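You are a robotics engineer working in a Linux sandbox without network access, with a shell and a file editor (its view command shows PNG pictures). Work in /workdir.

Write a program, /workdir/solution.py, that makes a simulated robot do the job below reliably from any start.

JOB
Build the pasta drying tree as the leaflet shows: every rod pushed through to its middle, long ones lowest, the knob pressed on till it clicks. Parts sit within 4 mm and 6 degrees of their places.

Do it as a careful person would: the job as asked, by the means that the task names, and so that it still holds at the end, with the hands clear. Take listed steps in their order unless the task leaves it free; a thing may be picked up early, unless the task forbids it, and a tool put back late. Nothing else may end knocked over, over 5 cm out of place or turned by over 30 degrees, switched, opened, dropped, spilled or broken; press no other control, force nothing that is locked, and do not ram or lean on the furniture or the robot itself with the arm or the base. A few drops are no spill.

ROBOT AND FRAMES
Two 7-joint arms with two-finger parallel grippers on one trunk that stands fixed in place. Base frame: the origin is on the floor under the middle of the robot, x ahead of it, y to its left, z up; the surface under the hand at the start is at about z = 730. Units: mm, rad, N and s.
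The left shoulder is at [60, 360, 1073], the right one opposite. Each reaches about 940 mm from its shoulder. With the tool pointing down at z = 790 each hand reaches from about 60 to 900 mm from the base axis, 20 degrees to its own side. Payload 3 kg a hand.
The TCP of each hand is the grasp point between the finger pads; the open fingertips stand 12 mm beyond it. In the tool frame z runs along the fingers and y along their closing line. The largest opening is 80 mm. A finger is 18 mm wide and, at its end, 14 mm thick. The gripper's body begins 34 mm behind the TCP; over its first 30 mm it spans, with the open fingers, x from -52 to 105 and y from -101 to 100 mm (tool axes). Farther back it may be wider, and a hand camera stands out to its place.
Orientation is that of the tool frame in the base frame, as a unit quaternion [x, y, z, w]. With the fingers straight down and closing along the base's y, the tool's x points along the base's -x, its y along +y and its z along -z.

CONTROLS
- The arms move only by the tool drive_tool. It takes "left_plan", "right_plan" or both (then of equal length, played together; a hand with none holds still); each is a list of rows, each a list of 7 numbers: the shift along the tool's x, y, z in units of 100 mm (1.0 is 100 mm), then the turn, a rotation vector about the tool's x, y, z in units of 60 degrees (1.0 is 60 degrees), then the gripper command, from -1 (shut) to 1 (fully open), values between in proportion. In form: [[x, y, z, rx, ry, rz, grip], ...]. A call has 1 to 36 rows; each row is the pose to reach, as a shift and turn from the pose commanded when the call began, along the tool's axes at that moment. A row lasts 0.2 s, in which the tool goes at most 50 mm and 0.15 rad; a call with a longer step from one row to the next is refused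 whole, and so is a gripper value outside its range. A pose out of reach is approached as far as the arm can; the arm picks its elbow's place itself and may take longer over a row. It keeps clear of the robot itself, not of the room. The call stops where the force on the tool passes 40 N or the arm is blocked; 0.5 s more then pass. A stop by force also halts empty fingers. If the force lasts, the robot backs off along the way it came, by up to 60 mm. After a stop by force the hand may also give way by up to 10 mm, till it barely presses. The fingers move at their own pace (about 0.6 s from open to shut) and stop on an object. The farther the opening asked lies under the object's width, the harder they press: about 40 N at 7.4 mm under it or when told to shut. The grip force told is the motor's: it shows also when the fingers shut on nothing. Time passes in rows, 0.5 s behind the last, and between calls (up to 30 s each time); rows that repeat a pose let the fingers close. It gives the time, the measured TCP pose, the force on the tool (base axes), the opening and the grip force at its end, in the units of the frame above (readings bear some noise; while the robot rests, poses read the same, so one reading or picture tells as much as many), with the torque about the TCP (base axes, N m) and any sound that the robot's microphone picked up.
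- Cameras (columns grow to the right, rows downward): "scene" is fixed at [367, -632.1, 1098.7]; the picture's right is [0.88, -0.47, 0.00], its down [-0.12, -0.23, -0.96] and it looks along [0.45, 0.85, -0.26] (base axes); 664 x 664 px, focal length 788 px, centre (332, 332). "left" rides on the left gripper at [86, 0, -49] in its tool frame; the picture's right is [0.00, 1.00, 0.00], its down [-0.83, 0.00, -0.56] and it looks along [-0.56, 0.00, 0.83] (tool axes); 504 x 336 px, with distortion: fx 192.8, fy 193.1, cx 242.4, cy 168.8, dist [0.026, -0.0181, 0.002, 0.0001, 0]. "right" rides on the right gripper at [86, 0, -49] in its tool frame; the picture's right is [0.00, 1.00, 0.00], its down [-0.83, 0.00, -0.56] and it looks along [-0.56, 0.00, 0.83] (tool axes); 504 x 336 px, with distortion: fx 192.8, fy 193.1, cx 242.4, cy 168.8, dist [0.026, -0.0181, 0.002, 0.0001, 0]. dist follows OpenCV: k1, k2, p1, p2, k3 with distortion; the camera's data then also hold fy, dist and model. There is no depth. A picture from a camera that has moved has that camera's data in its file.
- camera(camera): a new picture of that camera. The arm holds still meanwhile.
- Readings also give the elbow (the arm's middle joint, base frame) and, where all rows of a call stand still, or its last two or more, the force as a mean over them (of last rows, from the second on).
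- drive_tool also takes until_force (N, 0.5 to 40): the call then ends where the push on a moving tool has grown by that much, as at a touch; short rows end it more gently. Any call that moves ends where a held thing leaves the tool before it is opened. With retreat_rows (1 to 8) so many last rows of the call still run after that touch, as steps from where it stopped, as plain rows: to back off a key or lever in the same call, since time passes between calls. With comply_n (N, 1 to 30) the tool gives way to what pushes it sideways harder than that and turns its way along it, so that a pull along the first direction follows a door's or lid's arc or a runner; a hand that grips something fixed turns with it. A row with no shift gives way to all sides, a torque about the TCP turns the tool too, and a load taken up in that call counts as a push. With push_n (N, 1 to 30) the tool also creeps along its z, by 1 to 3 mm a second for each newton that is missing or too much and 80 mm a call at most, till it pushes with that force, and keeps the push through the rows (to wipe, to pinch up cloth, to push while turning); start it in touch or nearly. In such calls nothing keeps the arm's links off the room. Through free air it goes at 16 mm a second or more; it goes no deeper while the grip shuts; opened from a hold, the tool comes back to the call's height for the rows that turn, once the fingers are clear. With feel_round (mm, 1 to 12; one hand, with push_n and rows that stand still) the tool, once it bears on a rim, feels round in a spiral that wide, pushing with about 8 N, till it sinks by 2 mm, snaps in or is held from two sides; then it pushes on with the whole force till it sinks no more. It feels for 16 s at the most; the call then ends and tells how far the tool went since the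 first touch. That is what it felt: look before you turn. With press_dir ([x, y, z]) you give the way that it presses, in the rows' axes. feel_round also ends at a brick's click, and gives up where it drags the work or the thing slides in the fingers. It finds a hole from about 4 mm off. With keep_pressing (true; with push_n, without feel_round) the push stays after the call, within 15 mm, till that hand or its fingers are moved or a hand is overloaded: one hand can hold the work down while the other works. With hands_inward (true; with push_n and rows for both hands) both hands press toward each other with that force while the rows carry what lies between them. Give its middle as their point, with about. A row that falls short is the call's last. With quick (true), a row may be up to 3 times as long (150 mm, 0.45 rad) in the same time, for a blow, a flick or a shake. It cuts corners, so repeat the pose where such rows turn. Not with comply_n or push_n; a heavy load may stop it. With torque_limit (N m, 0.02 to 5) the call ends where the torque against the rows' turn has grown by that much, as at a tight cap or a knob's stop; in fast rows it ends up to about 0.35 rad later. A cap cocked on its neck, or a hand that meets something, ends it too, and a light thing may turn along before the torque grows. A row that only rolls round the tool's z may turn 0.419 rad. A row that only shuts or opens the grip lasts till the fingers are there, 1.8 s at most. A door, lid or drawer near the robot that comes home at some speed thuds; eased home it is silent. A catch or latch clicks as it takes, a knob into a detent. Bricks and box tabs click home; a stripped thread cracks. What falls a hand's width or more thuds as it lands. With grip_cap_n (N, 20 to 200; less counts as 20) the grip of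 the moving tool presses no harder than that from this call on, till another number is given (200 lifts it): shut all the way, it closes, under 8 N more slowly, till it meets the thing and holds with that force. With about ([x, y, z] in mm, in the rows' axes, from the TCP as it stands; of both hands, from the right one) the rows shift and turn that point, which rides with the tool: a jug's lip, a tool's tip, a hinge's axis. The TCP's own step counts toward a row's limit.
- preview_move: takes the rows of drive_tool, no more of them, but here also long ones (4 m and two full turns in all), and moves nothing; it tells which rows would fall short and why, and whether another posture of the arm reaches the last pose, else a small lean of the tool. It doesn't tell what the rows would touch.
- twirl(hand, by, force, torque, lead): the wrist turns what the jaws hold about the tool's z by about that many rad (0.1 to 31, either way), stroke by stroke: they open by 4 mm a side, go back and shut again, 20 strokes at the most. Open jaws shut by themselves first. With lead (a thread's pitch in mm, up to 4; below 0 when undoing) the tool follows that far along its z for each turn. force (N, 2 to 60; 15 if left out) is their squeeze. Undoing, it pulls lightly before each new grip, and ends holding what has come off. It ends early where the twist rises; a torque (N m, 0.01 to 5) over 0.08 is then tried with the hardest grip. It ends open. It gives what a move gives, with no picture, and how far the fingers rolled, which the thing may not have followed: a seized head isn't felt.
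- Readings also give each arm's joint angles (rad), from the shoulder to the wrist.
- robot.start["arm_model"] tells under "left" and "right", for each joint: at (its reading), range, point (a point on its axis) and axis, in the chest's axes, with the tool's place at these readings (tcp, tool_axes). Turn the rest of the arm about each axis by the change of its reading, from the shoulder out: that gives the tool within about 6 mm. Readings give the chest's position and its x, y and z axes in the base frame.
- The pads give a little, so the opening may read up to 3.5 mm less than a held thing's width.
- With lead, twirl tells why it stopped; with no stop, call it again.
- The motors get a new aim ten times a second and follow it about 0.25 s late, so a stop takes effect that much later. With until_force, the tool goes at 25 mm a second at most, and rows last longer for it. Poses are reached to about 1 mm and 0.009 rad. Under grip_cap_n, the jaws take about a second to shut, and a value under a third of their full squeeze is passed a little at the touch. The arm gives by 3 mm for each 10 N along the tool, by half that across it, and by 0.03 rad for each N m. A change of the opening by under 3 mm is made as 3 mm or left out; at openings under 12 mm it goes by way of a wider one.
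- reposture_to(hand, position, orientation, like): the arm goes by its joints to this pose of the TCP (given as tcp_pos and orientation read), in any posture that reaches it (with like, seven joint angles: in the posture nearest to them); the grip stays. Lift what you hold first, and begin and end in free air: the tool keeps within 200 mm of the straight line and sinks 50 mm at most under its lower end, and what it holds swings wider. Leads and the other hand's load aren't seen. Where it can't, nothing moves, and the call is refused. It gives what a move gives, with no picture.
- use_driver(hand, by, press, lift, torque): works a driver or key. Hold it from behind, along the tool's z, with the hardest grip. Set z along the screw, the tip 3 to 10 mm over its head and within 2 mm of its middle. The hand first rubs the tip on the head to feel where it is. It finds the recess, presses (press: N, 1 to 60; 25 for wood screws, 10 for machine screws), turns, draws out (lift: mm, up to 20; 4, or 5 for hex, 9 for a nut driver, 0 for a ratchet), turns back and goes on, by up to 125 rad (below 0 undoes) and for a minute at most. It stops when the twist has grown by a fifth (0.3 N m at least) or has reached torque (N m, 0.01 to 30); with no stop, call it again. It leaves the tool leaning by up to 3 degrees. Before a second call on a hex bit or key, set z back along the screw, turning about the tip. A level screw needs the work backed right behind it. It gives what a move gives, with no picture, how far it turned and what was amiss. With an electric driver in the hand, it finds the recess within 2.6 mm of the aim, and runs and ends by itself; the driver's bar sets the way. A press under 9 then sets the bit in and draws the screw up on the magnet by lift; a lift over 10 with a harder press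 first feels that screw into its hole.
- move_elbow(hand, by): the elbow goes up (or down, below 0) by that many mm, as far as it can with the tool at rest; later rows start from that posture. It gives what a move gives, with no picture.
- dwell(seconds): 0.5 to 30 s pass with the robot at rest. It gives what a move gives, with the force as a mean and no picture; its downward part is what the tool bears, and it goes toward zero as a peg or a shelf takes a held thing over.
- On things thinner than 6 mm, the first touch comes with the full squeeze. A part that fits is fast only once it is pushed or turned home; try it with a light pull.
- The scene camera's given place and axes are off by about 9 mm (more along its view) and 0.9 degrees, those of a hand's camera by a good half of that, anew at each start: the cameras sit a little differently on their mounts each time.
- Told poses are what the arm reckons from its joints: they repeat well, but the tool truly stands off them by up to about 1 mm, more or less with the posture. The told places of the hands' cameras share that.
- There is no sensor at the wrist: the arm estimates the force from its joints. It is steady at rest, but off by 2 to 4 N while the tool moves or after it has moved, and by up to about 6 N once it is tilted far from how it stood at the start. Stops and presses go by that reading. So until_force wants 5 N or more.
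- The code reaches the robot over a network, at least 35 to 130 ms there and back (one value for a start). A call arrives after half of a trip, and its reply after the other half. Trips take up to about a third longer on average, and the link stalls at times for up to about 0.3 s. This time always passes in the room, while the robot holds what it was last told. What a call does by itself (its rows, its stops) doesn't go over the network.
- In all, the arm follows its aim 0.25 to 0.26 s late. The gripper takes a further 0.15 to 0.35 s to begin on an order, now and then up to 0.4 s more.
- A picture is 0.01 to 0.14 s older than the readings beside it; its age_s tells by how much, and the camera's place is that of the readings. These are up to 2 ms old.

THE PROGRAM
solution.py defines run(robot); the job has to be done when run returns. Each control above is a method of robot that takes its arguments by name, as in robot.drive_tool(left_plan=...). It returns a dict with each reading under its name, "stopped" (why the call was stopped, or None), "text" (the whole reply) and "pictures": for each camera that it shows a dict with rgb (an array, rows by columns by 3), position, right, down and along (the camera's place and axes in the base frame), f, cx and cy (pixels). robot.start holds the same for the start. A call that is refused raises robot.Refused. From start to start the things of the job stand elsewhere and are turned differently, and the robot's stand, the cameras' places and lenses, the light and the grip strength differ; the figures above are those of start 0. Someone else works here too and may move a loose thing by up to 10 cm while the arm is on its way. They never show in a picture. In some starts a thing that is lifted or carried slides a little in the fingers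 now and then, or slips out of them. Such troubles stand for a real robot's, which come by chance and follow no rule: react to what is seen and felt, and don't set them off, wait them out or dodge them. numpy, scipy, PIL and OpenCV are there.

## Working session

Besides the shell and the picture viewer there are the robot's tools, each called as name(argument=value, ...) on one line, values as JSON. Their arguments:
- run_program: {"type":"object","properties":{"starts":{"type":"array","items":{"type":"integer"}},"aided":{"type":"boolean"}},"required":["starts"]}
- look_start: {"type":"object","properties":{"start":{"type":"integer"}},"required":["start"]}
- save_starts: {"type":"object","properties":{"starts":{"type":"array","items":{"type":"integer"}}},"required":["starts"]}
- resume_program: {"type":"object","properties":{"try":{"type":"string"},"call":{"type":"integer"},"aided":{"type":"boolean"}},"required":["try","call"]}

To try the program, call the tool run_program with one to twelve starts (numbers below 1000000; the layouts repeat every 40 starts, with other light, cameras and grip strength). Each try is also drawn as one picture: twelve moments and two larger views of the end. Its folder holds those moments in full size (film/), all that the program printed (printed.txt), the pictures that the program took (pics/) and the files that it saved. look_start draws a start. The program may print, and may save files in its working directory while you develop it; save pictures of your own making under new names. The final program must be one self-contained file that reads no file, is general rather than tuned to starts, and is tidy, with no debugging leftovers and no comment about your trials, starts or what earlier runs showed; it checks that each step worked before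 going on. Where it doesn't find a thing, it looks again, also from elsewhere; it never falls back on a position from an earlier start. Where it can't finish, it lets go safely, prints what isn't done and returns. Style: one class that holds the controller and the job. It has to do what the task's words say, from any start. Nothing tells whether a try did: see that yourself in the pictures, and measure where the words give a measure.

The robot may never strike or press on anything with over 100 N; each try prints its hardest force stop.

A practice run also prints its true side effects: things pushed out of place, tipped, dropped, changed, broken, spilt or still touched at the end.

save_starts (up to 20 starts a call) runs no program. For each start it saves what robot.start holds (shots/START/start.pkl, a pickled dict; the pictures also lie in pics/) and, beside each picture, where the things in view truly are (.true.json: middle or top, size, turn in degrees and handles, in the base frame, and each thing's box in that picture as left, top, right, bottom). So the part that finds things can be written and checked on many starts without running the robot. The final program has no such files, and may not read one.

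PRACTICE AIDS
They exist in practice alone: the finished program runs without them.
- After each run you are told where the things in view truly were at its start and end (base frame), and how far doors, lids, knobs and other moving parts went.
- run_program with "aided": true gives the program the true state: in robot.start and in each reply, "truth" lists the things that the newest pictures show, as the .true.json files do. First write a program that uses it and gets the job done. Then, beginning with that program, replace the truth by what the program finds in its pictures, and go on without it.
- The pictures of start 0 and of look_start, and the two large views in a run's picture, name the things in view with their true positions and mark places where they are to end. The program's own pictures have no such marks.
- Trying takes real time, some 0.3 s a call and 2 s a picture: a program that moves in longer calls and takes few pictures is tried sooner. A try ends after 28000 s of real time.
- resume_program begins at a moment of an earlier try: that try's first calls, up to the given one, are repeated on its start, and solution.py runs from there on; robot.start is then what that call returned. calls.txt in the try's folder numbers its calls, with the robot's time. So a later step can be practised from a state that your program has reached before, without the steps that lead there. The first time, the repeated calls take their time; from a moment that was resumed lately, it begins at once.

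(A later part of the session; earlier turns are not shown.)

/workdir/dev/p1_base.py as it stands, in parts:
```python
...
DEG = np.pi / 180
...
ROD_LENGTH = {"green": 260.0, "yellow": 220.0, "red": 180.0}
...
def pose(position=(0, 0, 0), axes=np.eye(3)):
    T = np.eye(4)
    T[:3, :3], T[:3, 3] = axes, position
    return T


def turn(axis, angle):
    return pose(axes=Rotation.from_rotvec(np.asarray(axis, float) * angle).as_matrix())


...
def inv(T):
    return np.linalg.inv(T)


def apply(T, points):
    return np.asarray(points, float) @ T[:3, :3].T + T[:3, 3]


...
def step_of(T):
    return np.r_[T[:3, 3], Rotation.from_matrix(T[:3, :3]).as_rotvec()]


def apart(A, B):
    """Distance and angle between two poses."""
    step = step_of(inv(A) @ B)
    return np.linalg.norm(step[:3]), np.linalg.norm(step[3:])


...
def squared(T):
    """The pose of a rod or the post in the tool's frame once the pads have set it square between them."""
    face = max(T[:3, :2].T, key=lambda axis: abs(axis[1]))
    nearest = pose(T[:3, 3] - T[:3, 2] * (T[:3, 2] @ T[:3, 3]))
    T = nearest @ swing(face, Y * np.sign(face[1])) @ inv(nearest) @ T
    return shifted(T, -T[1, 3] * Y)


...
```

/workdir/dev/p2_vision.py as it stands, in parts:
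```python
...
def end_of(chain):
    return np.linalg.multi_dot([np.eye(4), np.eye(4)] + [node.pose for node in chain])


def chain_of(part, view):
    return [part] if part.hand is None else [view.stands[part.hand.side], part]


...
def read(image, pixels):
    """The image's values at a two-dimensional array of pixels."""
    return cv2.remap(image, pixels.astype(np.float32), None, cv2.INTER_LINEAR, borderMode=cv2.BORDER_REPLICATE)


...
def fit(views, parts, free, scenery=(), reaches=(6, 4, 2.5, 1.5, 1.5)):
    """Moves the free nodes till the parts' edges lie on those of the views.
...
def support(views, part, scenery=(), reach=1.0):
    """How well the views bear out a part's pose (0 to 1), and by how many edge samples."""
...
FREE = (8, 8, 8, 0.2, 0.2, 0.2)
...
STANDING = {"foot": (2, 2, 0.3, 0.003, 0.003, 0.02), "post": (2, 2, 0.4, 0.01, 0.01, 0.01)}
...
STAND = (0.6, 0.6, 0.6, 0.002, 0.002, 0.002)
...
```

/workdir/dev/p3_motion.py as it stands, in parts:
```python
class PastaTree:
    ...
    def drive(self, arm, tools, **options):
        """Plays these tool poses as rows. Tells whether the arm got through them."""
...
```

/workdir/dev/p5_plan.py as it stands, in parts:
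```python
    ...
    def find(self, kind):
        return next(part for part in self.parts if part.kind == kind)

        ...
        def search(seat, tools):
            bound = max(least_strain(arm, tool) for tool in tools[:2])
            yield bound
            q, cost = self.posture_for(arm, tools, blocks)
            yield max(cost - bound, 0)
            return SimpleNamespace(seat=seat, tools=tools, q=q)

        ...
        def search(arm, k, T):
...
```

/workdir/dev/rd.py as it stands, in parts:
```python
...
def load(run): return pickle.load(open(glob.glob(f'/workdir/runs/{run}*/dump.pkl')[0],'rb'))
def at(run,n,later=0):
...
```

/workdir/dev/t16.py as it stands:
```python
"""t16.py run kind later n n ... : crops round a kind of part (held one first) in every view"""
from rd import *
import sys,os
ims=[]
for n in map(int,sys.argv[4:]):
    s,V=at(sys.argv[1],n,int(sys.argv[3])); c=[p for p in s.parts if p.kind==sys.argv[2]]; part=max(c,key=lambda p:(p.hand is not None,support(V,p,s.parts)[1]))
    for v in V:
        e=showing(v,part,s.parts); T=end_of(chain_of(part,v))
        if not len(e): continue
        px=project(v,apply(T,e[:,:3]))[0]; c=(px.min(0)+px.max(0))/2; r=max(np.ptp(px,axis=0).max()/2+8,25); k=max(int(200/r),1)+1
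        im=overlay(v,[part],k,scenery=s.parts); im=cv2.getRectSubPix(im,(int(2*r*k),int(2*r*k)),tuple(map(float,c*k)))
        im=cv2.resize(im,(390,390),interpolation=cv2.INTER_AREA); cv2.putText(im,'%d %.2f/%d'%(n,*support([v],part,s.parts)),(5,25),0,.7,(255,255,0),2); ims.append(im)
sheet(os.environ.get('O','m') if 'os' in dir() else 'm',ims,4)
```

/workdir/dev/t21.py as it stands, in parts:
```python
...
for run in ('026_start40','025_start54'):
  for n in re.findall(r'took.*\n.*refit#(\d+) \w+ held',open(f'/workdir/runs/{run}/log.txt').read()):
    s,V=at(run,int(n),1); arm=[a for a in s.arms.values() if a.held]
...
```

```bash
cd /workdir/dev && cat > t30.py <<'EOF'
from rd import *
run=sys.argv[1]
for n in map(int,sys.argv[2:]):
    s,V=at(run,n,1); post,foot=s.find('post'),s.find('foot'); b=post.pose
    fit(V,[post,foot],[(post,FREE),(foot,STANDING['foot'])]+[(st,STAND) for st in V[0].stands.values()],s.parts,(3,2,1.5,1.5,1.5))
    T=end_of(chain_of(post,V[0])); L=inv(foot.pose)@T; L=min((L,L@turn(Z,np.pi)),key=lambda L:apart(L,np.eye(4))[1])
    print(n,'in hand moved',step_of(post.pose@inv(b))[3:]/DEG,'tip',apply(L,-24*Z),'rot',step_of(L)[3:]/DEG,'foot yaw',step_of(foot.pose)[5]/DEG,support(V,post,s.parts))
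EOF
python3 t30.py 029_start151 23 24 25 29 30 31 34 35 36 37; python3 t16.py 029_start151 post 1 30 35
```

```text
23 in hand moved [-2.57  0.07 -0.09] tip [-0.03 -1.17  6.1 ] rot [-0.25 -0.07 -2.58] foot yaw -3.249701291400002 (np.float64(0.5998363932716825), 464)
24 in hand moved [-2.09  0.01 -0.11] tip [ 0.2  -0.46 -3.62] rot [-0.17 -0.03 -1.83] foot yaw -3.30183048592439 (np.float64(0.5935483058848421), 432)
25 in hand moved [-1.76  0.01 -0.11] tip [ 0.27 -0.61 -3.72] rot [-0.17 -0.1  -1.44] foot yaw -3.2849776178896346 (np.float64(0.5936724406207118), 428)
29 in hand moved [-2.1   0.02 -0.09] tip [-0.14  0.73  5.39] rot [ 0.27 -0.18 -1.93] foot yaw -3.268873445690004 (np.float64(0.5771595318338167), 560)
30 in hand moved [-1.93  0.01 -0.08] tip [ 0.23  0.07 -3.68] rot [ 0.13 -0.29 -1.73] foot yaw -3.2614811563878754 (np.float64(0.5845726672809889), 557)
31 in hand moved [-1.91  0.01 -0.09] tip [ 0.14 -0.02 -3.99] rot [ 0.26 -0.46 -1.51] foot yaw -3.286519550104785 (np.float64(0.5739199129467042), 545)
34 in hand moved [-1.54  0.02 -0.08] tip [-0.09 -0.74  5.49] rot [-0.21  0.19 -1.39] foot yaw -3.2163279929102124 (np.float64(0.5687330916683382), 518)
35 in hand moved [-1.77 -0.03 -0.09] tip [ 0.1  -0.52 -3.9 ] rot [-0.07 -0.01 -1.43] foot yaw -3.2611953579514643 (np.float64(0.5777397034941869), 483)
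36 in hand moved [-1.6  -0.04 -0.08] tip [  0.07  -0.4  -13.01] rot [-0.03 -0.04 -1.62] foot yaw -3.214086961217597 (np.float64(0.5744022580011009), 491)
37 in hand moved [ 0.04 -0.06 -1.6 ] tip [  0.06  -0.09 -23.78] rot [-0.02 -0.08 -1.56] foot yaw -3.284584742164028 (np.float64(0.574457613635569), 468)
```

View /workdir/dev/v/m.png

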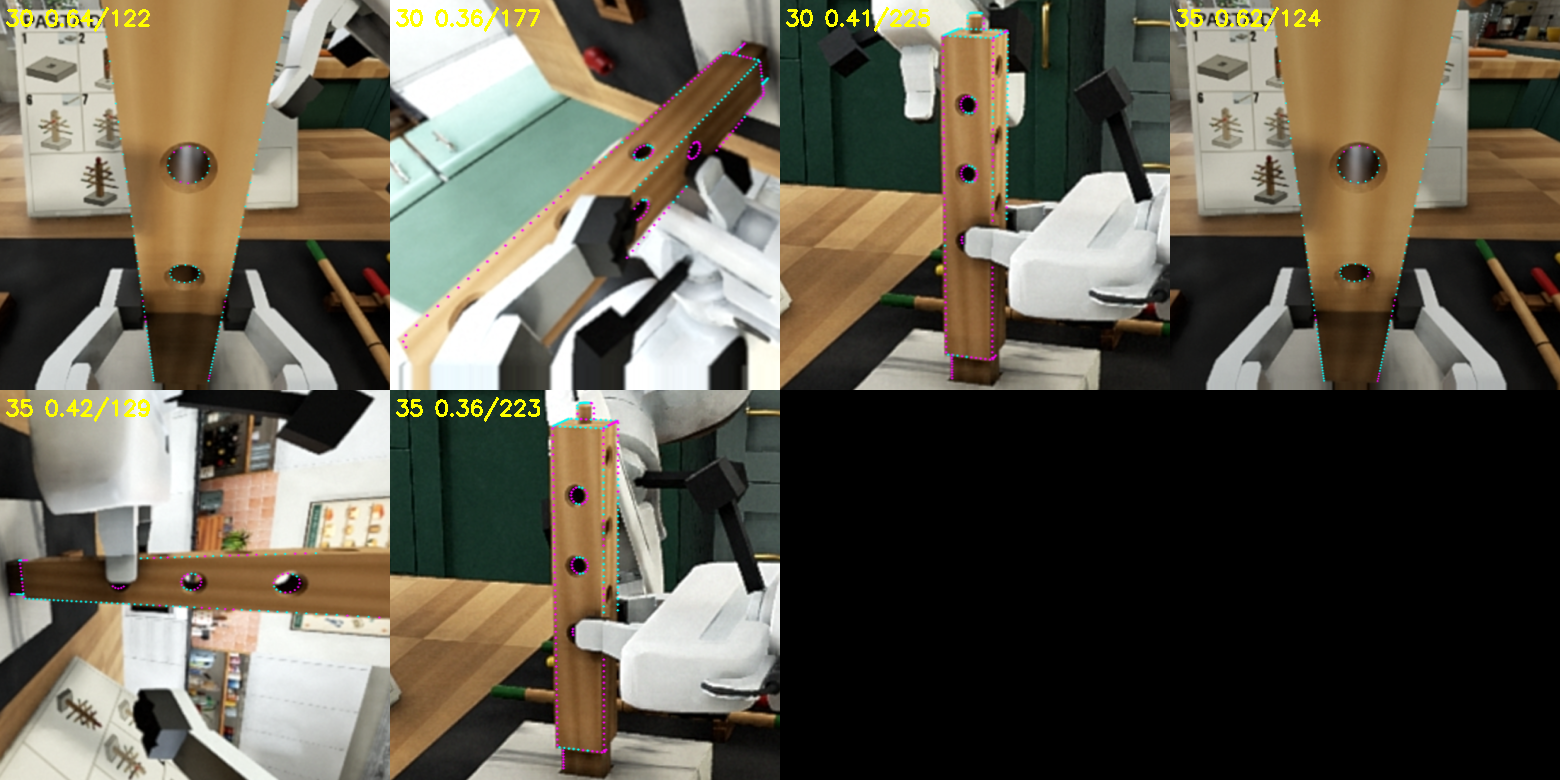

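```bash
cd /workdir/dev && cat > t31.py <<'EOF'
from rd import *
import re
for d in sorted(glob.glob('/workdir/runs/02[4-9]_*')):
    run=d.split('/')[-1]; t=open(d+'/log.txt').read()
    if 'DO a green' not in t or 'DO the post' not in t: continue
    t=t[:t.index('DO a green')]; t=t[t.rindex('DO the post'):]
    row=[]
    for n,o in re.findall(r'meas#(\d+) out=(\S+)',t)[:-1]:
        s,V=at(run,int(n),0); post,foot=s.find('post'),s.find('foot')
        post.pose=b=squared(post.pose)
        fit(V,[post,foot],[(post,(8,.6,8,.025,.2,.025)),(foot,STANDING['foot'])]+[(st,STAND) for st in V[0].stands.values()],s.parts)
        r=step_of(inv(b)@post.pose)[3:]/DEG; row.append(f'{float(o):.0f}:{r[2]:.1f}/{np.hypot(*r[:2]):.1f}')
    print(run,re.findall(r'tilt\S+ cam.. lean\S+',t)[-1],*row[:9])
EOF
python3 t31.py
```

```text
024_start43 tilt30 cam+1 lean-0 52:0.0/0.4 30:0.3/0.1 16:0.2/0.1 1:0.2/0.0
024_start54 tilt-15 cam+1 lean18 51:0.9/0.3 31:0.9/0.2 20:0.7/0.4 10:0.5/0.1 -0:0.4/0.2
025_start54 tilt-15 cam+1 lean21 52:1.0/0.4 30:0.7/0.2 16:0.7/0.2 -1:0.6/0.2
026_start40 tilt-0 cam+1 lean-0 52:0.1/0.1 30:-0.0/0.1 30:0.1/0.1 16:-0.1/0.1 1:0.2/0.2Traceback (most recent call last):
  File "/workdir/dev/t31.py", line 4, in <module>
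    run=d.split('/')[-1]; t=open(d+'/log.txt').read()
                            ~~~~^^^^^^^^^^^^^^
FileNotFoundError: [Errno 2] No such file or directory: '/workdir/runs/027_start40/log.txt'
```

```bash
cd /workdir/dev && sed -i "s/02\[4-9\]_/02[89]_/" t31.py && python3 t31.py
```

```text
028_start57 tilt-0 cam+1 lean1 52:0.3/0.3 30:0.7/0.1 30:0.5/0.0 16:0.4/0.0 -0:0.3/0.2
028_start67 tilt-0 cam+1 lean-1 52:-0.2/0.1 30:-0.2/0.1 20:-0.1/0.2 10:-0.3/0.1 -0:-0.2/0.1
028_start80 tilt-0 cam+1 lean2 52:-0.0/0.4 30:0.5/0.4 30:0.3/0.3 31:-0.0/0.4 30:0.4/0.4 16:0.0/0.4 0:-0.5/0.5
028_start82 tilt15 cam+1 lean2 51:0.2/0.2 30:0.3/0.2 16:0.2/0.2 -0:0.3/0.3
028_start90 tilt-0 cam+1 lean-17 54:-3.7/0.7 29:-2.9/0.4 21:-0.1/0.5 21:-0.0/1.4 39:-0.7/0.9 31:-0.4/0.1 16:-0.5/0.1 0:-0.5/0.2
028_start94 tilt-0 cam+1 lean18 53:3.4/0.5 31:3.7/0.2 30:3.5/0.2 21:3.0/1.0 10:0.8/0.6 1:0.8/0.3
029_start122 tilt15 cam+1 lean-0 52:0.3/0.1 30:0.2/0.0 31:0.2/0.0 30:0.3/0.0 30:0.2/0.0 21:0.3/0.2 21:0.1/0.7 40:-0.2/0.2 30:-0.1/0.1
029_start131 tilt-0 cam+1 lean-14 52:-0.0/0.2 30:-0.3/0.2 21:-0.2/0.2 20:-0.2/0.2 40:0.4/0.3 30:-1.0/0.2 30:-1.0/0.2 21:-1.4/0.2 21:-1.3/0.1
029_start132 tilt15 cam+1 lean14 52:1.9/0.2 31:2.0/0.1 20:1.8/0.3 20:1.4/0.6 41:1.2/0.9 30:1.1/0.2 15:1.1/0.3 0:0.9/0.3
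029_start135 tilt15 cam+1 lean-14 51:0.5/0.7 32:0.6/0.6 30:0.4/0.7 20:0.3/0.6 10:0.9/0.2 -1:0.8/0.2 0:1.0/0.2
029_start139 tilt15 cam+1 lean0 6:0.1/0.4 -0:-0.0/0.3
029_start143 tilt-0 cam+1 lean-14 53:0.0/0.6 30:0.3/0.3 16:0.4/0.3 0:0.3/0.4
029_start151 tilt-0 cam+1 lean-9 52:-2.0/0.4 30:-1.7/0.3 30:-2.0/0.4 30:-2.0/0.4 20:-1.7/0.4 20:-1.4/0.4 39:-1.9/0.4 30:-1.9/0.3 30:-1.9/0.3
029_start152 tilt15 cam+1 lean0 52:0.0/0.1 30:-0.0/0.1 30:0.2/0.1 30:0.1/0.1 20:0.2/0.2 20:0.2/0.7 40:0.3/0.5 30:0.2/0.2 21:-0.0/0.2
029_start155 tilt30 cam+1 lean-9 52:0.1/0.1 30:0.2/0.2 30:0.1/0.1 30:0.3/0.2 30:0.1/0.2 16:0.0/0.2 -0:0.1/0.1
```

```bash
cd /workdir/dev && for s in 122 131 152 139; do echo == $s; sed -n '/DO the post/,/DO a green/p' ../runs/029_start$s/log.txt | grep -E "meas|drive|watch|plan" | sed -E 's/ s [0-9]\.[0-9]+\/.* base/ base/' | cut -c1-170; done
```

```text
== 122
 121.1 plan post left at132 tilt15 cam+1 lean-0 op50 c2.1 1s at [779.2 484.9 765. ]
 161.2  watch 1s cam [ 789.  -109.1  882.8] holder z [ 1.   0.  -0.3]
 161.2  meas#20 out=51.7 tip [0.9 0. ] ang=0.19 base [788.7 137.4 772.1] F [-1.2 -0.4 -1. ]
 166.0  meas#21 out=29.8 tip [-1.  -0.3] ang=0.35 base [788.7 137.  772.1] F [-1.9  0.8 -0.9]
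 167.7  meas#22 out=30.6 tip [1.4 0.5] ang=0.42 base [788.8 136.8 772.1] F [-1.9  0.8 -1.8]
 169.0  meas#23 out=29.6 tip [-1.1  1. ] ang=0.45 base [788.9 136.9 772.1] F [-1.2  0.4 -1.3]
 170.4  meas#24 out=30.4 tip [ 0.4 -0.2] ang=0.35 base [788.8 136.8 772.1] F [-1.1  0.2 -1.6]
 172.2  meas#25 out=20.7 tip [ 0.7 -0.6] ang=0.23 base [788.8 136.9 772.2] F [-2.7 -0.1  7.5]
 173.5  meas#26 out=20.6 tip [ 0.5 -0.4] ang=0.29 base [788.7 137.  772.2] F [-3.6  0.7 18.6]
 181.7  watch 2s cam [629.  -23.5 922.8] holder z [ 1.   0.  -0.3]
 181.7  meas#28 out=40.2 tip [-1.8 -0.7] ang=0.67 base [788.7 137.1 772.2] F [-1.3 -1.5 -2. ]
 186.2  meas#29 out=30.0 tip [-0.3 -0.2] ang=0.26 base [788.8 137.  772.2] F [-1.7 -1.3 -0.7]
 188.1  meas#30 out=15.6 tip [-0.2 -0. ] ang=0.10 base [788.7 137.1 772.2] F [-2.6 -0.9 -0.8]
 189.9  meas#31 out=0.7 tip [-0.3 -0.3] ang=0.12 base [788.8 137.  772.1] F [-2.3 -0.7  4.5]
 193.8  meas#32 out=0.7 tip [-0.2 -0.3] ang=0.21 base [788.8 137.1 772. ] F 
== 131
  31.6 plan post left at106 tilt-0 cam+1 lean-14 op41 c6.8 3s at [867.8 204.1 770.6]
  91.8  watch 1s cam [744.5 -37.  939.2] holder z [ 1. -0.  0.]
  91.8  meas#11 out=52.3 tip [1.  1.5] ang=0.44 base [742.4 145.6 772.1] F [ 0.1 -0.4 -1.4]
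  96.2  meas#12 out=29.8 tip [0.3 0.1] ang=0.28 base [742.1 145.7 772.1] F [-0.4  1.1 -0.7]
  98.7  drive left False stopped in row 3 (left hand): the force on the tool changed by as much as was asked; the c [] F [-1.1  0.5  0.5] left 4.4 w 31.9 []
  98.7  meas#13 out=20.6 tip [ 0.2 -0.2] ang=0.32 base [742.1 145.6 772.1] F [-1.1  0.5  0.5]
 100.5  drive left False stopped in row 1 (left hand): the force on the tool changed by as much as was asked; the c [] F [-0.5  0.9  0.3] left 5.8 w 31.9 []
 100.5  meas#14 out=20.4 tip [-0.1  0.1] ang=0.39 base [742.1 145.7 772.1] F [-0.5  0.9  0.3]
 106.5  watch 2s cam [645.5 -33.7 911.9] holder z [ 1. -0. -0.]
 106.5  meas#16 out=40.4 tip [-0.1  0. ] ang=0.77 base [741.8 145.8 772. ] F [ 0.  -0.2 -2.3]
 111.0  meas#17 out=29.9 tip [-1.6 -0. ] ang=0.40 base [741.8 145.9 772. ] F [-0.6  0.6 -0.9]
 112.5  meas#18 out=29.6 tip [-0.  -0.8] ang=0.23 base [741.8 145.8 772. ] F [-1.   0.  -0.7]
 114.7  drive left False stopped in row 3 (left hand): the force on the tool changed by as much as was asked; the c [] F [-0.9 -0.1 -0.1] left 4.4 w 31.9 []
 114.7  meas#19 out=20.9 tip [-0.3 -0.7] ang=0.21 base [742.1 146.1 772. ] F [-0.9 -0.1 -0.1]
 116.7  drive left False stopped in row 2 (left hand): the force on the tool changed by as much as was asked; the c [] F [-1.3 -0.1  1.2] left 5.7 w 31.9 []
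 116.7  meas#20 out=20.7 tip [-0.2 -0.5] ang=0.24 base [742.2 146.2 771.9] F [-1.3 -0.1  1.2]
 124.8  watch 1s cam [848.6 -49.8 874.9] holder z [1. 0. 0.]
 124.8  meas#22 out=39.8 tip [ 0.3 -1.1] ang=0.37 base [741.7 145.8 772. ] F [-2.2  0.  -2.6]
 130.2  meas#23 out=29.8 tip [0.9 0.4] ang=0.42 base [741.6 145.7 772.1] F [-0.2 -0.5 -0.1]
 131.7  meas#24 out=30.1 tip [-0.7 -0.3] ang=0.34 base [741.6 145.7 772.1] F [-0.6 -0.1 -1.9]
 133.6  meas#25 out=20.2 tip [0.3 0.3] ang=0.22 base [741.4 145.5 772.2] F [-3.8  0.8  8.6]
 135.3  meas#26 out=9.8 tip [0.1 0.2] ang=0.23 base [741.5 145.4 772.2] F [-0.2 -0.8 -2.3]
 137.0  meas#27 out=-0.1 tip [ 0.1 -0. ] ang=0.29 base [741.5 145.5 772.3] F [-3.1  0.3  6.5]
 141.8  meas#28 out=0.1 tip [ 0.1 -0.2] ang=1.31 base [741.8 145.7 772.3] F 
== 152
  82.1 plan post left at132 tilt15 cam+1 lean0 op50 c1.8 1s at [786.5 347.6 765. ]
 113.1  watch 1s cam [ 752.4 -180.5  878.7] holder z [ 1.  -0.  -0.3]
 113.1  meas#14 out=51.5 tip [-0.7  0.9] ang=0.32 base [748.7  58.7 772.2] F [ 2.5 -2.6 -3.2]
 117.6  meas#15 out=30.5 tip [ 0.9 -0.9] ang=0.33 base [748.8  58.5 772.2] F [ 1.9 -3.6 -3. ]
 118.8  meas#16 out=29.5 tip [-1.   0.9] ang=0.50 base [748.7  58.6 772.2] F [ 1.8 -3.  -2.7]
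 120.1  meas#17 out=30.2 tip [ 0.8 -0.8] ang=0.51 base [748.7  58.6 772.2] F [ 2.3 -2.1 -3.8]
 121.7  meas#18 out=20.5 tip [ 0.6 -0.5] ang=0.45 base [748.6  58.5 772.2] F [ 0.8 -2.6  4.5]
 122.9  meas#19 out=19.8 tip [-0.  -0.8] ang=0.27 base [748.9  58.6 772.3] F [-0.2 -1.  15.2]
 132.3  watch 2s cam [591.7 -93.6 919.2] holder z [ 1.  -0.  -0.3]
 132.3  meas#21 out=40.3 tip [-0.8  0.1] ang=0.49 base [748.7  58.4 772.1] F [ 2.2 -2.1 -3.1]
 136.7  meas#22 out=30.0 tip [-0.1 -0.6] ang=0.11 base [748.8  58.1 772.2] F [ 2.5 -2.8 -2. ]
 138.3  meas#23 out=20.6 tip [ 0.3 -0.5] ang=0.20 base [748.9  58.2 772.2] F [ 1.2 -1.4  5.5]
 139.5  meas#24 out=20.5 tip [ 0.2 -0.4] ang=0.32 base [749.   58.4 772.2] F [-1.2 -1.  16. ]
 149.2  watch 1s cam [ 871.8 -147.1  878.8] holder z [ 1.  -0.  -0.2]
 149.2  meas#26 out=40.2 tip [-0.4 -0.7] ang=0.30 base [748.9  58.3 772.1] F [ 2.6 -3.6 -2.8]
 154.2  meas#27 out=29.6 tip [-0.2  0.4] ang=0.20 base [748.9  58.2 772.2] F [ 2.7 -2.2 -3.2]
 155.9  meas#28 out=16.3 tip [0.2 0.1] ang=0.08 base [748.7  58.6 772.2] F [ 2.  -2.6 -2.2]
 157.8  meas#29 out=0.4 tip [ 0.4 -0.1] ang=0.06 base [748.6  58.6 772.3] F [ 0.9 -2.5  2.6]
 162.2  meas#30 out=0.2 tip [0.1 0.1] ang=0.05 base [748.8  58.5 772.3] F 
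== 139
  30.5 plan post left at106 tilt-0 cam+1 lean21 op41 c10.9 6s at [906.3 255.  775.5]
  89.8  watch 1s cam [ 780.2 -107.6  869.9] holder z [ 1. -0.  0.]
  89.8  meas#11 out=52.3 tip [6.3 1. ] ang=1.35 base [776.5 124.2 772.1] F [ 0.9 -0.2 -2.7]
  94.4  meas#12 out=29.7 tip [0.7 0.9] ang=0.10 base [776.5 124.  772.1] F [ 0.8 -0.4 -4.1]
  95.6  meas#13 out=30.5 tip [ 0.5 -0.9] ang=0.04 base [776.5 124.1 772.1] F [-0.1 -1.1 -4.7]
  97.4  drive left False stopped in row 3 (left hand): the force on the tool changed by as much as was asked; the c [] F [-1.6  1.9 -3.6] left 7.6 w 33.7 []
  97.4  meas#14 out=22.9 tip [-1.1 -0.4] ang=0.90 base [776.2 124.2 772.1] F [-1.6  1.9 -3.6]
 105.2  watch 2s cam [666.2 -54.3 915.5] holder z [ 1. -0. -0.]
 105.2  meas#16 out=41.4 tip [-6.1  1. ] ang=1.46 base [777.2 123.5 772.1] F [-1.4  1.2 -2.7]
 110.2  meas#17 out=29.1 tip [-0.4 -0.3] ang=0.36 base [777.2 123.5 772. ] F [-0.5  0.5 -2.4]
 111.8  meas#18 out=21.7 tip [-0.7 -0.8] ang=1.01 base [777.6 123.4 772.1] F [ 0.4 -1.3  8.6]
 113.0  meas#19 out=11.8 tip [-0.6  0. ] ang=1.53 base [777.1 124.3 772. ] F [ 0.1  1.3 -3.6]
 114.5  meas#20 out=1.1 tip [-0.3  0.3] ang=1.32 base [777.1 124.2 772. ] F [-2.5  2.7  3. ]
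 115.7  meas#21 out=1.1 tip [-0.1  0.3] ang=1.14 base [777.  124.3 772. ] F [-4.7  3.6  8.8]
 116.8  meas#22 out=1.0 tip [-0.1  0.2] ang=0.98 base [776.9 124.3 772. ] F [-6.7  4.2 14.8]
 118.0  meas#23 out=0.9 tip [0.1 0.4] ang=0.87 base [776.9 124.2 772. ] F [-7.9  4.4 17.8]
 122.1  meas#24 out=-4.3 tip [-0.1  0.2] ang=0.54 base [776.9 124.6 771.9] F 
 122.1 plan post left at131 tilt15 cam+1 lean0 op50 c0.5 0s at [776.9 126.4 898.1]
 142.0  watch 1s cam [570.6  75.1 911.2] holder z [-0.  -1.  -0.3]
 142.9  meas#27 out=6.0 tip [0.1 0. ] ang=0.66 base [777.5 125.1 772. ] F [-1.3  0.2 -0.9]
 144.3  meas#28 out=-0.2 tip [-0.  -0.2] ang=0.69 base [777.5 125.  772. ] F [-2.   1.3  2.1]
 148.7  meas#29 out=-0.0 tip [-0.1 -0.2] ang=0.48 base [777.6 125.1 772. ] F 
```

```bash
cd /workdir/dev && cat > t32.py <<'EOF'
from rd import *
for run,side,ns in (('029_start122','left',range(20,27)),('029_start152','left',range(14,20)),('029_start131','left',range(11,15)),('029_start155','left',range(21,27))):
    start,dump=load(run); prev=None
    for n in ns:
        tool,q,w,op,aim=dump[n][1]['arms'][side]
        e=np.r_[(tool-aim)[:3,3],step_of(tool@inv(aim))[3:]/DEG]
        print(run,n,'tool-aim',e,'cmd',None if prev is None else np.r_[(aim-prev)[:3,3],step_of(aim@inv(prev))[3:]/DEG]); prev=aim
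EOF
python3 t32.py; grep -n "17[0-3]\.[0-9]" ../runs/029_start122/calls.txt | cut -c1-200; grep -n " 9[6-9]\.[0-9]\|100\.[0-9]" ../runs/029_start131/calls.txt | cut -c1-200;  grep -n "17[3-6]\.[0-9]" ../runs/029_start151/calls.txt | cut -c1-200
```

```text
029_start122 20 tool-aim [-0.03  0.03  0.03 -0.02 -0.06  0.18] cmd None
029_start122 21 tool-aim [-0.49 -0.18 -0.47 -0.17  0.03  0.04] cmd [ -1.04  -0.3  -21.7    0.1   -0.08  -0.17]
029_start122 22 tool-aim [-0.2   0.02  0.17 -0.19 -0.12  0.13] cmd [ 0.51 -0.1   0.17  0.15 -0.17  0.3 ]
029_start122 23 tool-aim [-0.34  0.23 -0.21  0.14  0.13 -0.06] cmd [-0.47 -0.51 -0.52  0.02  0.33 -0.26]
029_start122 24 tool-aim [-0.47  0.34  0.17  0.09 -0.1   0.13] cmd [ 0.14 -0.21  0.42 -0.29 -0.35  0.26]
029_start122 25 tool-aim [-0.03 -0.19  4.88 -0.   -0.11  0.06] cmd [  0.06   0.03 -14.41  -0.     0.     0.  ]
029_start122 26 tool-aim [ 0.54  0.   10.68  0.   -0.52  0.06] cmd [ 0.02  0.01 -6.   -0.   -0.    0.  ]
029_start152 14 tool-aim [ 0.04  0.25 -0.18  0.15  0.2  -0.06] cmd None
029_start152 15 tool-aim [ 0.18 -0.59  0.25  0.15 -0.08  0.22] cmd [ -0.14  -0.96 -21.53   0.02  -0.29  -0.11]
029_start152 16 tool-aim [-0.02 -0.05  0.31 -0.03  0.25  0.24] cmd [ 0.    0.66 -0.47  0.09  0.31 -0.09]
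029_start152 17 tool-aim [ 0.26 -0.22  0.11 -0.05  0.   -0.07] cmd [-0.38 -1.03  0.41  0.04 -0.49 -0.11]
029_start152 18 tool-aim [ 0.03  0.17  4.21 -0.07 -0.16 -0.23] cmd [  0.02   0.02 -14.2    0.     0.     0.  ]
029_start152 19 tool-aim [ 0.92 -0.44 10.41  0.03 -0.41  0.  ] cmd [ 0.01  0.01 -6.    0.    0.    0.  ]
029_start131 11 tool-aim [-0.36  1.06  0.01 -0.26 -0.14  0.07] cmd None
029_start131 12 tool-aim [ 0.35  0.19 -0.45 -0.05 -0.15  0.03] cmd [ -0.41  -2.22 -22.25   0.36   0.25  -0.04]
029_start131 13 tool-aim [ 0.  0.  0. -0.  0.  0.] cmd [ 0.15 -0.01 -9.45  0.11 -0.23  0.19]
029_start131 14 tool-aim [ 0.  0.  0. -0.  0. -0.] cmd [-0.2   0.   -0.2   0.   -0.16 -0.  ]
029_start155 21 tool-aim [ 0.26  0.14 -0.26 -0.04 -0.19 -0.03] cmd None
029_start155 22 tool-aim [ 0.32 -0.02 -0.07  0.19  0.08 -0.11] cmd [  0.04   0.56 -21.99   0.14   0.31   0.12]
029_start155 23 tool-aim [ 0.34 -0.34 -0.17 -0.22  0.19 -0.04] cmd [ 0.58  0.42  0.19 -0.13 -0.26  0.3 ]
029_start155 24 tool-aim [ 0.31  0.19  0.17  0.2  -0.03  0.18] cmd [-0.17  0.27 -0.24  0.3  -0.15 -0.2 ]
029_start155 25 tool-aim [0.51 0.15 0.22 0.07 0.16 0.07] cmd [ 0.31 -0.46 -0.05 -0.34  0.27 -0.24]
029_start155 26 tool-aim [ 0.53 -0.54 -0.07  0.11  0.12  0.  ] cmd [ -0.03  -0.01 -13.8   -0.    -0.     0.  ]
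93:93 170.4 s drive_tool
94:94 170.5 s camera
95:95 170.6 s camera
96:96 170.7 s camera
97:97 172.2 s drive_tool
98:98 172.3 s camera
99:99 172.3 s camera
100:100 172.4 s camera
101:101 173.5 s drive_tool
102:102 173.6 s camera
103:103 173.7 s camera
104:104 173.8 s camera
42:42 96.2 s drive_tool
43:43 96.4 s camera
44:44 96.5 s camera
45:45 96.6 s camera
46:46 98.7 s drive_tool
47:47 98.8 s camera
48:48 98.9 s camera
49:49 99.1 s camera
50:50 100.5 s drive_tool
51:51 100.6 s camera
52:52 100.8 s camera
53:53 100.9 s camera
92:92 173.4 s drive_tool
93:93 173.5 s camera
94:94 173.6 s camera
95:95 173.7 s camera
96:96 175.2 s drive_tool
97:97 175.2 s camera
98:98 175.3 s camera
99:99 175.4 s camera
100:100 176.9 s drive_tool
```

```bash
cd /workdir/dev && cat > t33.py <<'EOF'
from rd import *
import re
P={'post':[],'rod':[],'knob':[]}
for d in sorted(glob.glob('/workdir/runs/02[89]_*')):
    run=d.split('/')[-1]; start,dump=load(run); prev=None
    for l in open(d+'/log.txt'):
        m=re.search(r'meas#(\d+) out=(\S+)',l)
        if not m:
            if 'refit' not in l: prev=None
            continue
        st=dump[int(m[1])][1]; h=[(k,T,s) for k,T,s in st['parts'] if s]
        if not h: continue
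        k,T,side=h[0]; tool,q,w,op,aim=st['arms'][side]
        tip=apply(T,Z*{'post':-24,'knob':0}.get(k,-ROD_LENGTH.get(k,0)/2)); e=apply(tool,tip)-apply(aim,tip); ax=(aim@T)[:3,2]
        if abs(e@ax)>1.5 or np.linalg.norm(e)<1e-6: prev=None; continue
        e-=ax*(e@ax); depth={'post':24,'knob':12}.get(k,ROD_LENGTH.get(k,0)/2+16)
        if prev is not None and float(m[2])>depth+2: P[k if k in P else 'rod'].append((prev,e))
        prev=e
for k,v in P.items():
    a=np.array(v); print(k,len(a),'rms',np.sqrt((a**2).sum(-1).mean(0)),'corr',(a[:,0]*a[:,1]).sum()/(a[:,0]**2).sum(),'mean',a.mean((0,1)))
EOF
python3 t33.py
grep -c "watch" ../runs/02[89]*/log.txt | tr '\n' ' '; for f in ../runs/02[89]*/log.txt; do sed -n '/DO a green/,/DO the knob/p' $f | grep -c "drive.*False"; done | tr '\n' ' '
```

```text
post 45 rms [0.86 0.95] corr 0.3958019918257504 mean [-0.27 -0.08 -0.  ]
rod 128 rms [0.94 0.98] corr 0.18747652506388973 mean [ 0.08 -0.08  0.08]
knob 25 rms [0.46 0.47] corr 0.2670204794155017 mean [-0.1   0.12 -0.  ]
../runs/028_start57/log.txt:10 ../runs/028_start67/log.txt:11 ../runs/028_start80/log.txt:9 ../runs/028_start82/log.txt:3 ../runs/028_start90/log.txt:10 ../runs/028_start94/log.txt:9 ../runs/029_start122/log.txt:10 ../runs/029_start131/log.txt:11 ../runs/029_start132/log.txt:10 ../runs/029_start135/log.txt:9 ../runs/029_start139/log.txt:11 ../runs/029_start143/log.txt:9 ../runs/029_start151/log.txt:11 ../runs/029_start152/log.txt:11 ../runs/029_start155/log.txt:11 1 0 0 0 0 0 0 0 0 0 0 0 0 0 0 
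```

```bash
cd /workdir && cat > solution.py <<'EOF'
import numpy as np
from scipy.spatial.transform import Rotation
def run(robot):
    r=robot.start
    if 'left_orientation' not in r: r=robot.dwell(seconds=0.5)
    R=Rotation.from_quat(r['left_orientation']).as_matrix(); p=np.array(r['left_tcp_pos'])
    print(p,r['left_wrist_force'],r['clock'])
    r=robot.drive_tool(left_plan=[[0,0,0,0,0,0,-1]]*2,push_n=10,feel_round=2,press_dir=(R.T@[0,0,-1]).tolist())
    print(np.round(r['left_tcp_pos']-p,2),r['left_wrist_force'],r['clock'],r['stopped']); print([l for l in r['text'].split('\n') if 'joint' not in l and 'elbow' not in l and not l.startswith(('right','left','chest'))])
    print(np.degrees((Rotation.from_quat(r['left_orientation'])*Rotation.from_matrix(R).inv()).as_rotvec()))
EOF
```

```text
(no output)
```

resume_program(try="029_start122", call=97, aided=true)

```text
start 122: the program ran to its end; ended at 175 s after 1 calls; force stops 0; side effects: pt post is still touched; picture: runs/030_start122/film.png
truly, at the start (base frame, mm): marble foot middle [789.0, 137.0, 757.0], turned -89.0 degrees; drying tree post middle [813.0, 480.0, 758.0], turned -97.0 degrees; long drying rod middle [795.0, -138.0, 759.0], turned 1.0 degrees; long drying rod middle [792.0, -18.0, 759.0], turned 1.0 degrees; medium drying rod middle [796.0, -218.0, 759.0], turned 1.0 degrees; medium drying rod middle [794.0, -98.0, 759.0], turned 1.0 degrees; short drying rod middle [793.0, -58.0, 759.0], turned 1.0 degrees; short drying rod middle [795.0, -178.0, 759.0], turned 1.0 degrees; top knob middle [750.0, 310.0, 757.0], turned -33.0 degrees; black work board middle [789.0, 127.0, 746.0], turned -89.0 degrees
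truly, at the end (base frame, mm): marble foot middle [789.0, 137.0, 757.0], turned -89.0 degrees; drying tree post middle [789.0, 136.0, 871.0], turned 92.0 degrees; long drying rod middle [795.0, -138.0, 759.0], turned 1.0 degrees; long drying rod middle [792.0, -18.0, 759.0], turned 1.0 degrees; medium drying rod middle [796.0, -218.0, 759.0], turned 1.0 degrees; medium drying rod middle [794.0, -98.0, 759.0], turned 1.0 degrees; short drying rod middle [793.0, -58.0, 759.0], turned 1.0 degrees; short drying rod middle [795.0, -178.0, 759.0], turned 1.0 degrees; top knob middle [702.0, 385.0, 757.0], turned -55.0 degrees; black work board middle [789.0, 127.0, 746.0], turned -89.0 degrees; drying tree leaflet middle [1122.0, 143.0, 863.0], turned -105.0 degrees
[782.6 136.5 924.9] [-2.7, -0.1, 7.5] 172.2
[  0.  -1. -20.] [-1.0, -0.7, 0.5] 175.3 stopped in row 2 (left hand): it sank and bears again, or is held from two sides; the commanded pose is now the measured one
['clock: 175.3', 'the left tool went since the first touch: [-0.2, -0.7, -20.2]', 'stopped in row 2 (left hand): it sank and bears again, or is held from two sides; the commanded pose is now the measured one']
[ 0.55221765 -0.56596866  0.41894744]
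```

resume_program(try="029_start131", call=46, aided=true)

```text
start 131: the program ran to its end; ended at 104 s after 1 calls; force stops 0; side effects: pt post is still touched; picture: runs/031_start131/film.png
truly, at the start (base frame, mm): marble foot middle [743.0, 145.0, 757.0], turned -90.0 degrees; drying tree post middle [870.0, 210.0, 758.0], turned -7.0 degrees; long drying rod middle [742.0, -130.0, 759.0], turned 0.0 degrees; long drying rod middle [742.0, -10.0, 759.0], turned 0.0 degrees; medium drying rod middle [742.0, -210.0, 759.0], turned 0.0 degrees; medium drying rod middle [742.0, -90.0, 759.0], turned 0.0 degrees; short drying rod middle [742.0, -50.0, 759.0], turned 0.0 degrees; short drying rod middle [742.0, -170.0, 759.0], turned 0.0 degrees; top knob middle [730.0, 469.0, 757.0], turned 99.0 degrees; black work board middle [743.0, 135.0, 746.0], turned -90.0 degrees
truly, at the end (base frame, mm): marble foot middle [743.0, 145.0, 757.0], turned -90.0 degrees; drying tree post middle [742.0, 145.0, 871.0], turned 89.0 degrees; long drying rod middle [742.0, -130.0, 759.0], turned 0.0 degrees; long drying rod middle [742.0, -10.0, 759.0], turned 0.0 degrees; medium drying rod middle [742.0, -210.0, 759.0], turned 0.0 degrees; medium drying rod middle [742.0, -90.0, 759.0], turned 0.0 degrees; short drying rod middle [742.0, -50.0, 759.0], turned 0.0 degrees; short drying rod middle [742.0, -170.0, 759.0], turned 0.0 degrees; top knob middle [734.0, 470.0, 757.0], turned 28.0 degrees; black work board middle [743.0, 135.0, 746.0], turned -90.0 degrees; drying tree leaflet middle [1059.0, -12.0, 863.0], turned -98.0 degrees
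[727.5 144.7 898.2] [-1.1, 0.5, 0.5] 98.7
[ -0.9   0.6 -20.5] [-1.0, 0.2, 2.0] 104.0 stopped in row 2 (left hand): it sank and bears again, or is held from two sides; the commanded pose is now the measured one
['clock: 104.0', 'the left tool went since the first touch: [-0.8, 0.5, -20.5]', 'stopped in row 2 (left hand): it sank and bears again, or is held from two sides; the commanded pose is now the measured one']
[-0.32415829 -0.16391314  0.64785807]
```

resume_program(try="029_start151", call=96, aided=true)

```text
start 151: the program ran to its end; ended at 182 s after 1 calls; force stops 0; side effects: pt post is still touched; picture: runs/032_start151/film.png
truly, at the start (base frame, mm): marble foot middle [743.0, 68.0, 757.0], turned -93.0 degrees; drying tree post middle [852.0, 96.0, 758.0], turned 7.0 degrees; long drying rod middle [727.0, -206.0, 759.0], turned -3.0 degrees; long drying rod middle [734.0, -87.0, 759.0], turned -3.0 degrees; medium drying rod middle [722.0, -286.0, 759.0], turned -3.0 degrees; medium drying rod middle [729.0, -166.0, 759.0], turned -3.0 degrees; short drying rod middle [732.0, -127.0, 759.0], turned -3.0 degrees; short drying rod middle [725.0, -246.0, 759.0], turned -3.0 degrees; top knob middle [677.0, 357.0, 757.0], turned 60.0 degrees; black work board middle [742.0, 58.0, 746.0], turned -93.0 degrees
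truly, at the end (base frame, mm): marble foot middle [743.0, 68.0, 757.0], turned -93.0 degrees; drying tree post middle [743.0, 70.0, 871.0], turned 86.0 degrees; long drying rod middle [727.0, -206.0, 759.0], turned -3.0 degrees; long drying rod middle [734.0, -87.0, 759.0], turned -3.0 degrees; medium drying rod middle [722.0, -286.0, 759.0], turned -3.0 degrees; medium drying rod middle [729.0, -166.0, 759.0], turned -3.0 degrees; short drying rod middle [732.0, -127.0, 759.0], turned -3.0 degrees; short drying rod middle [725.0, -246.0, 759.0], turned -3.0 degrees; top knob middle [681.0, 356.0, 757.0], turned -10.0 degrees; black work board middle [742.0, 58.0, 746.0], turned -93.0 degrees; drying tree leaflet middle [1053.0, 78.0, 863.0], turned -89.0 degrees
[727.7  68.3 876.8] [-6.0, 5.1, 8.7] 175.2
[ -0.4   1.4 -19.8] [-1.6, 2.9, 1.9] 181.9 stopped in row 2 (left hand): it sank and bears again, or is held from two sides; the commanded pose is now the measured one
['clock: 181.9', 'the left tool went since the first touch: [-0.3, 1.2, -19.9]', 'stopped in row 2 (left hand): it sank and bears again, or is held from two sides; the commanded pose is now the measured one']
[-1.06324333 -0.29679632  0.39954673]
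```

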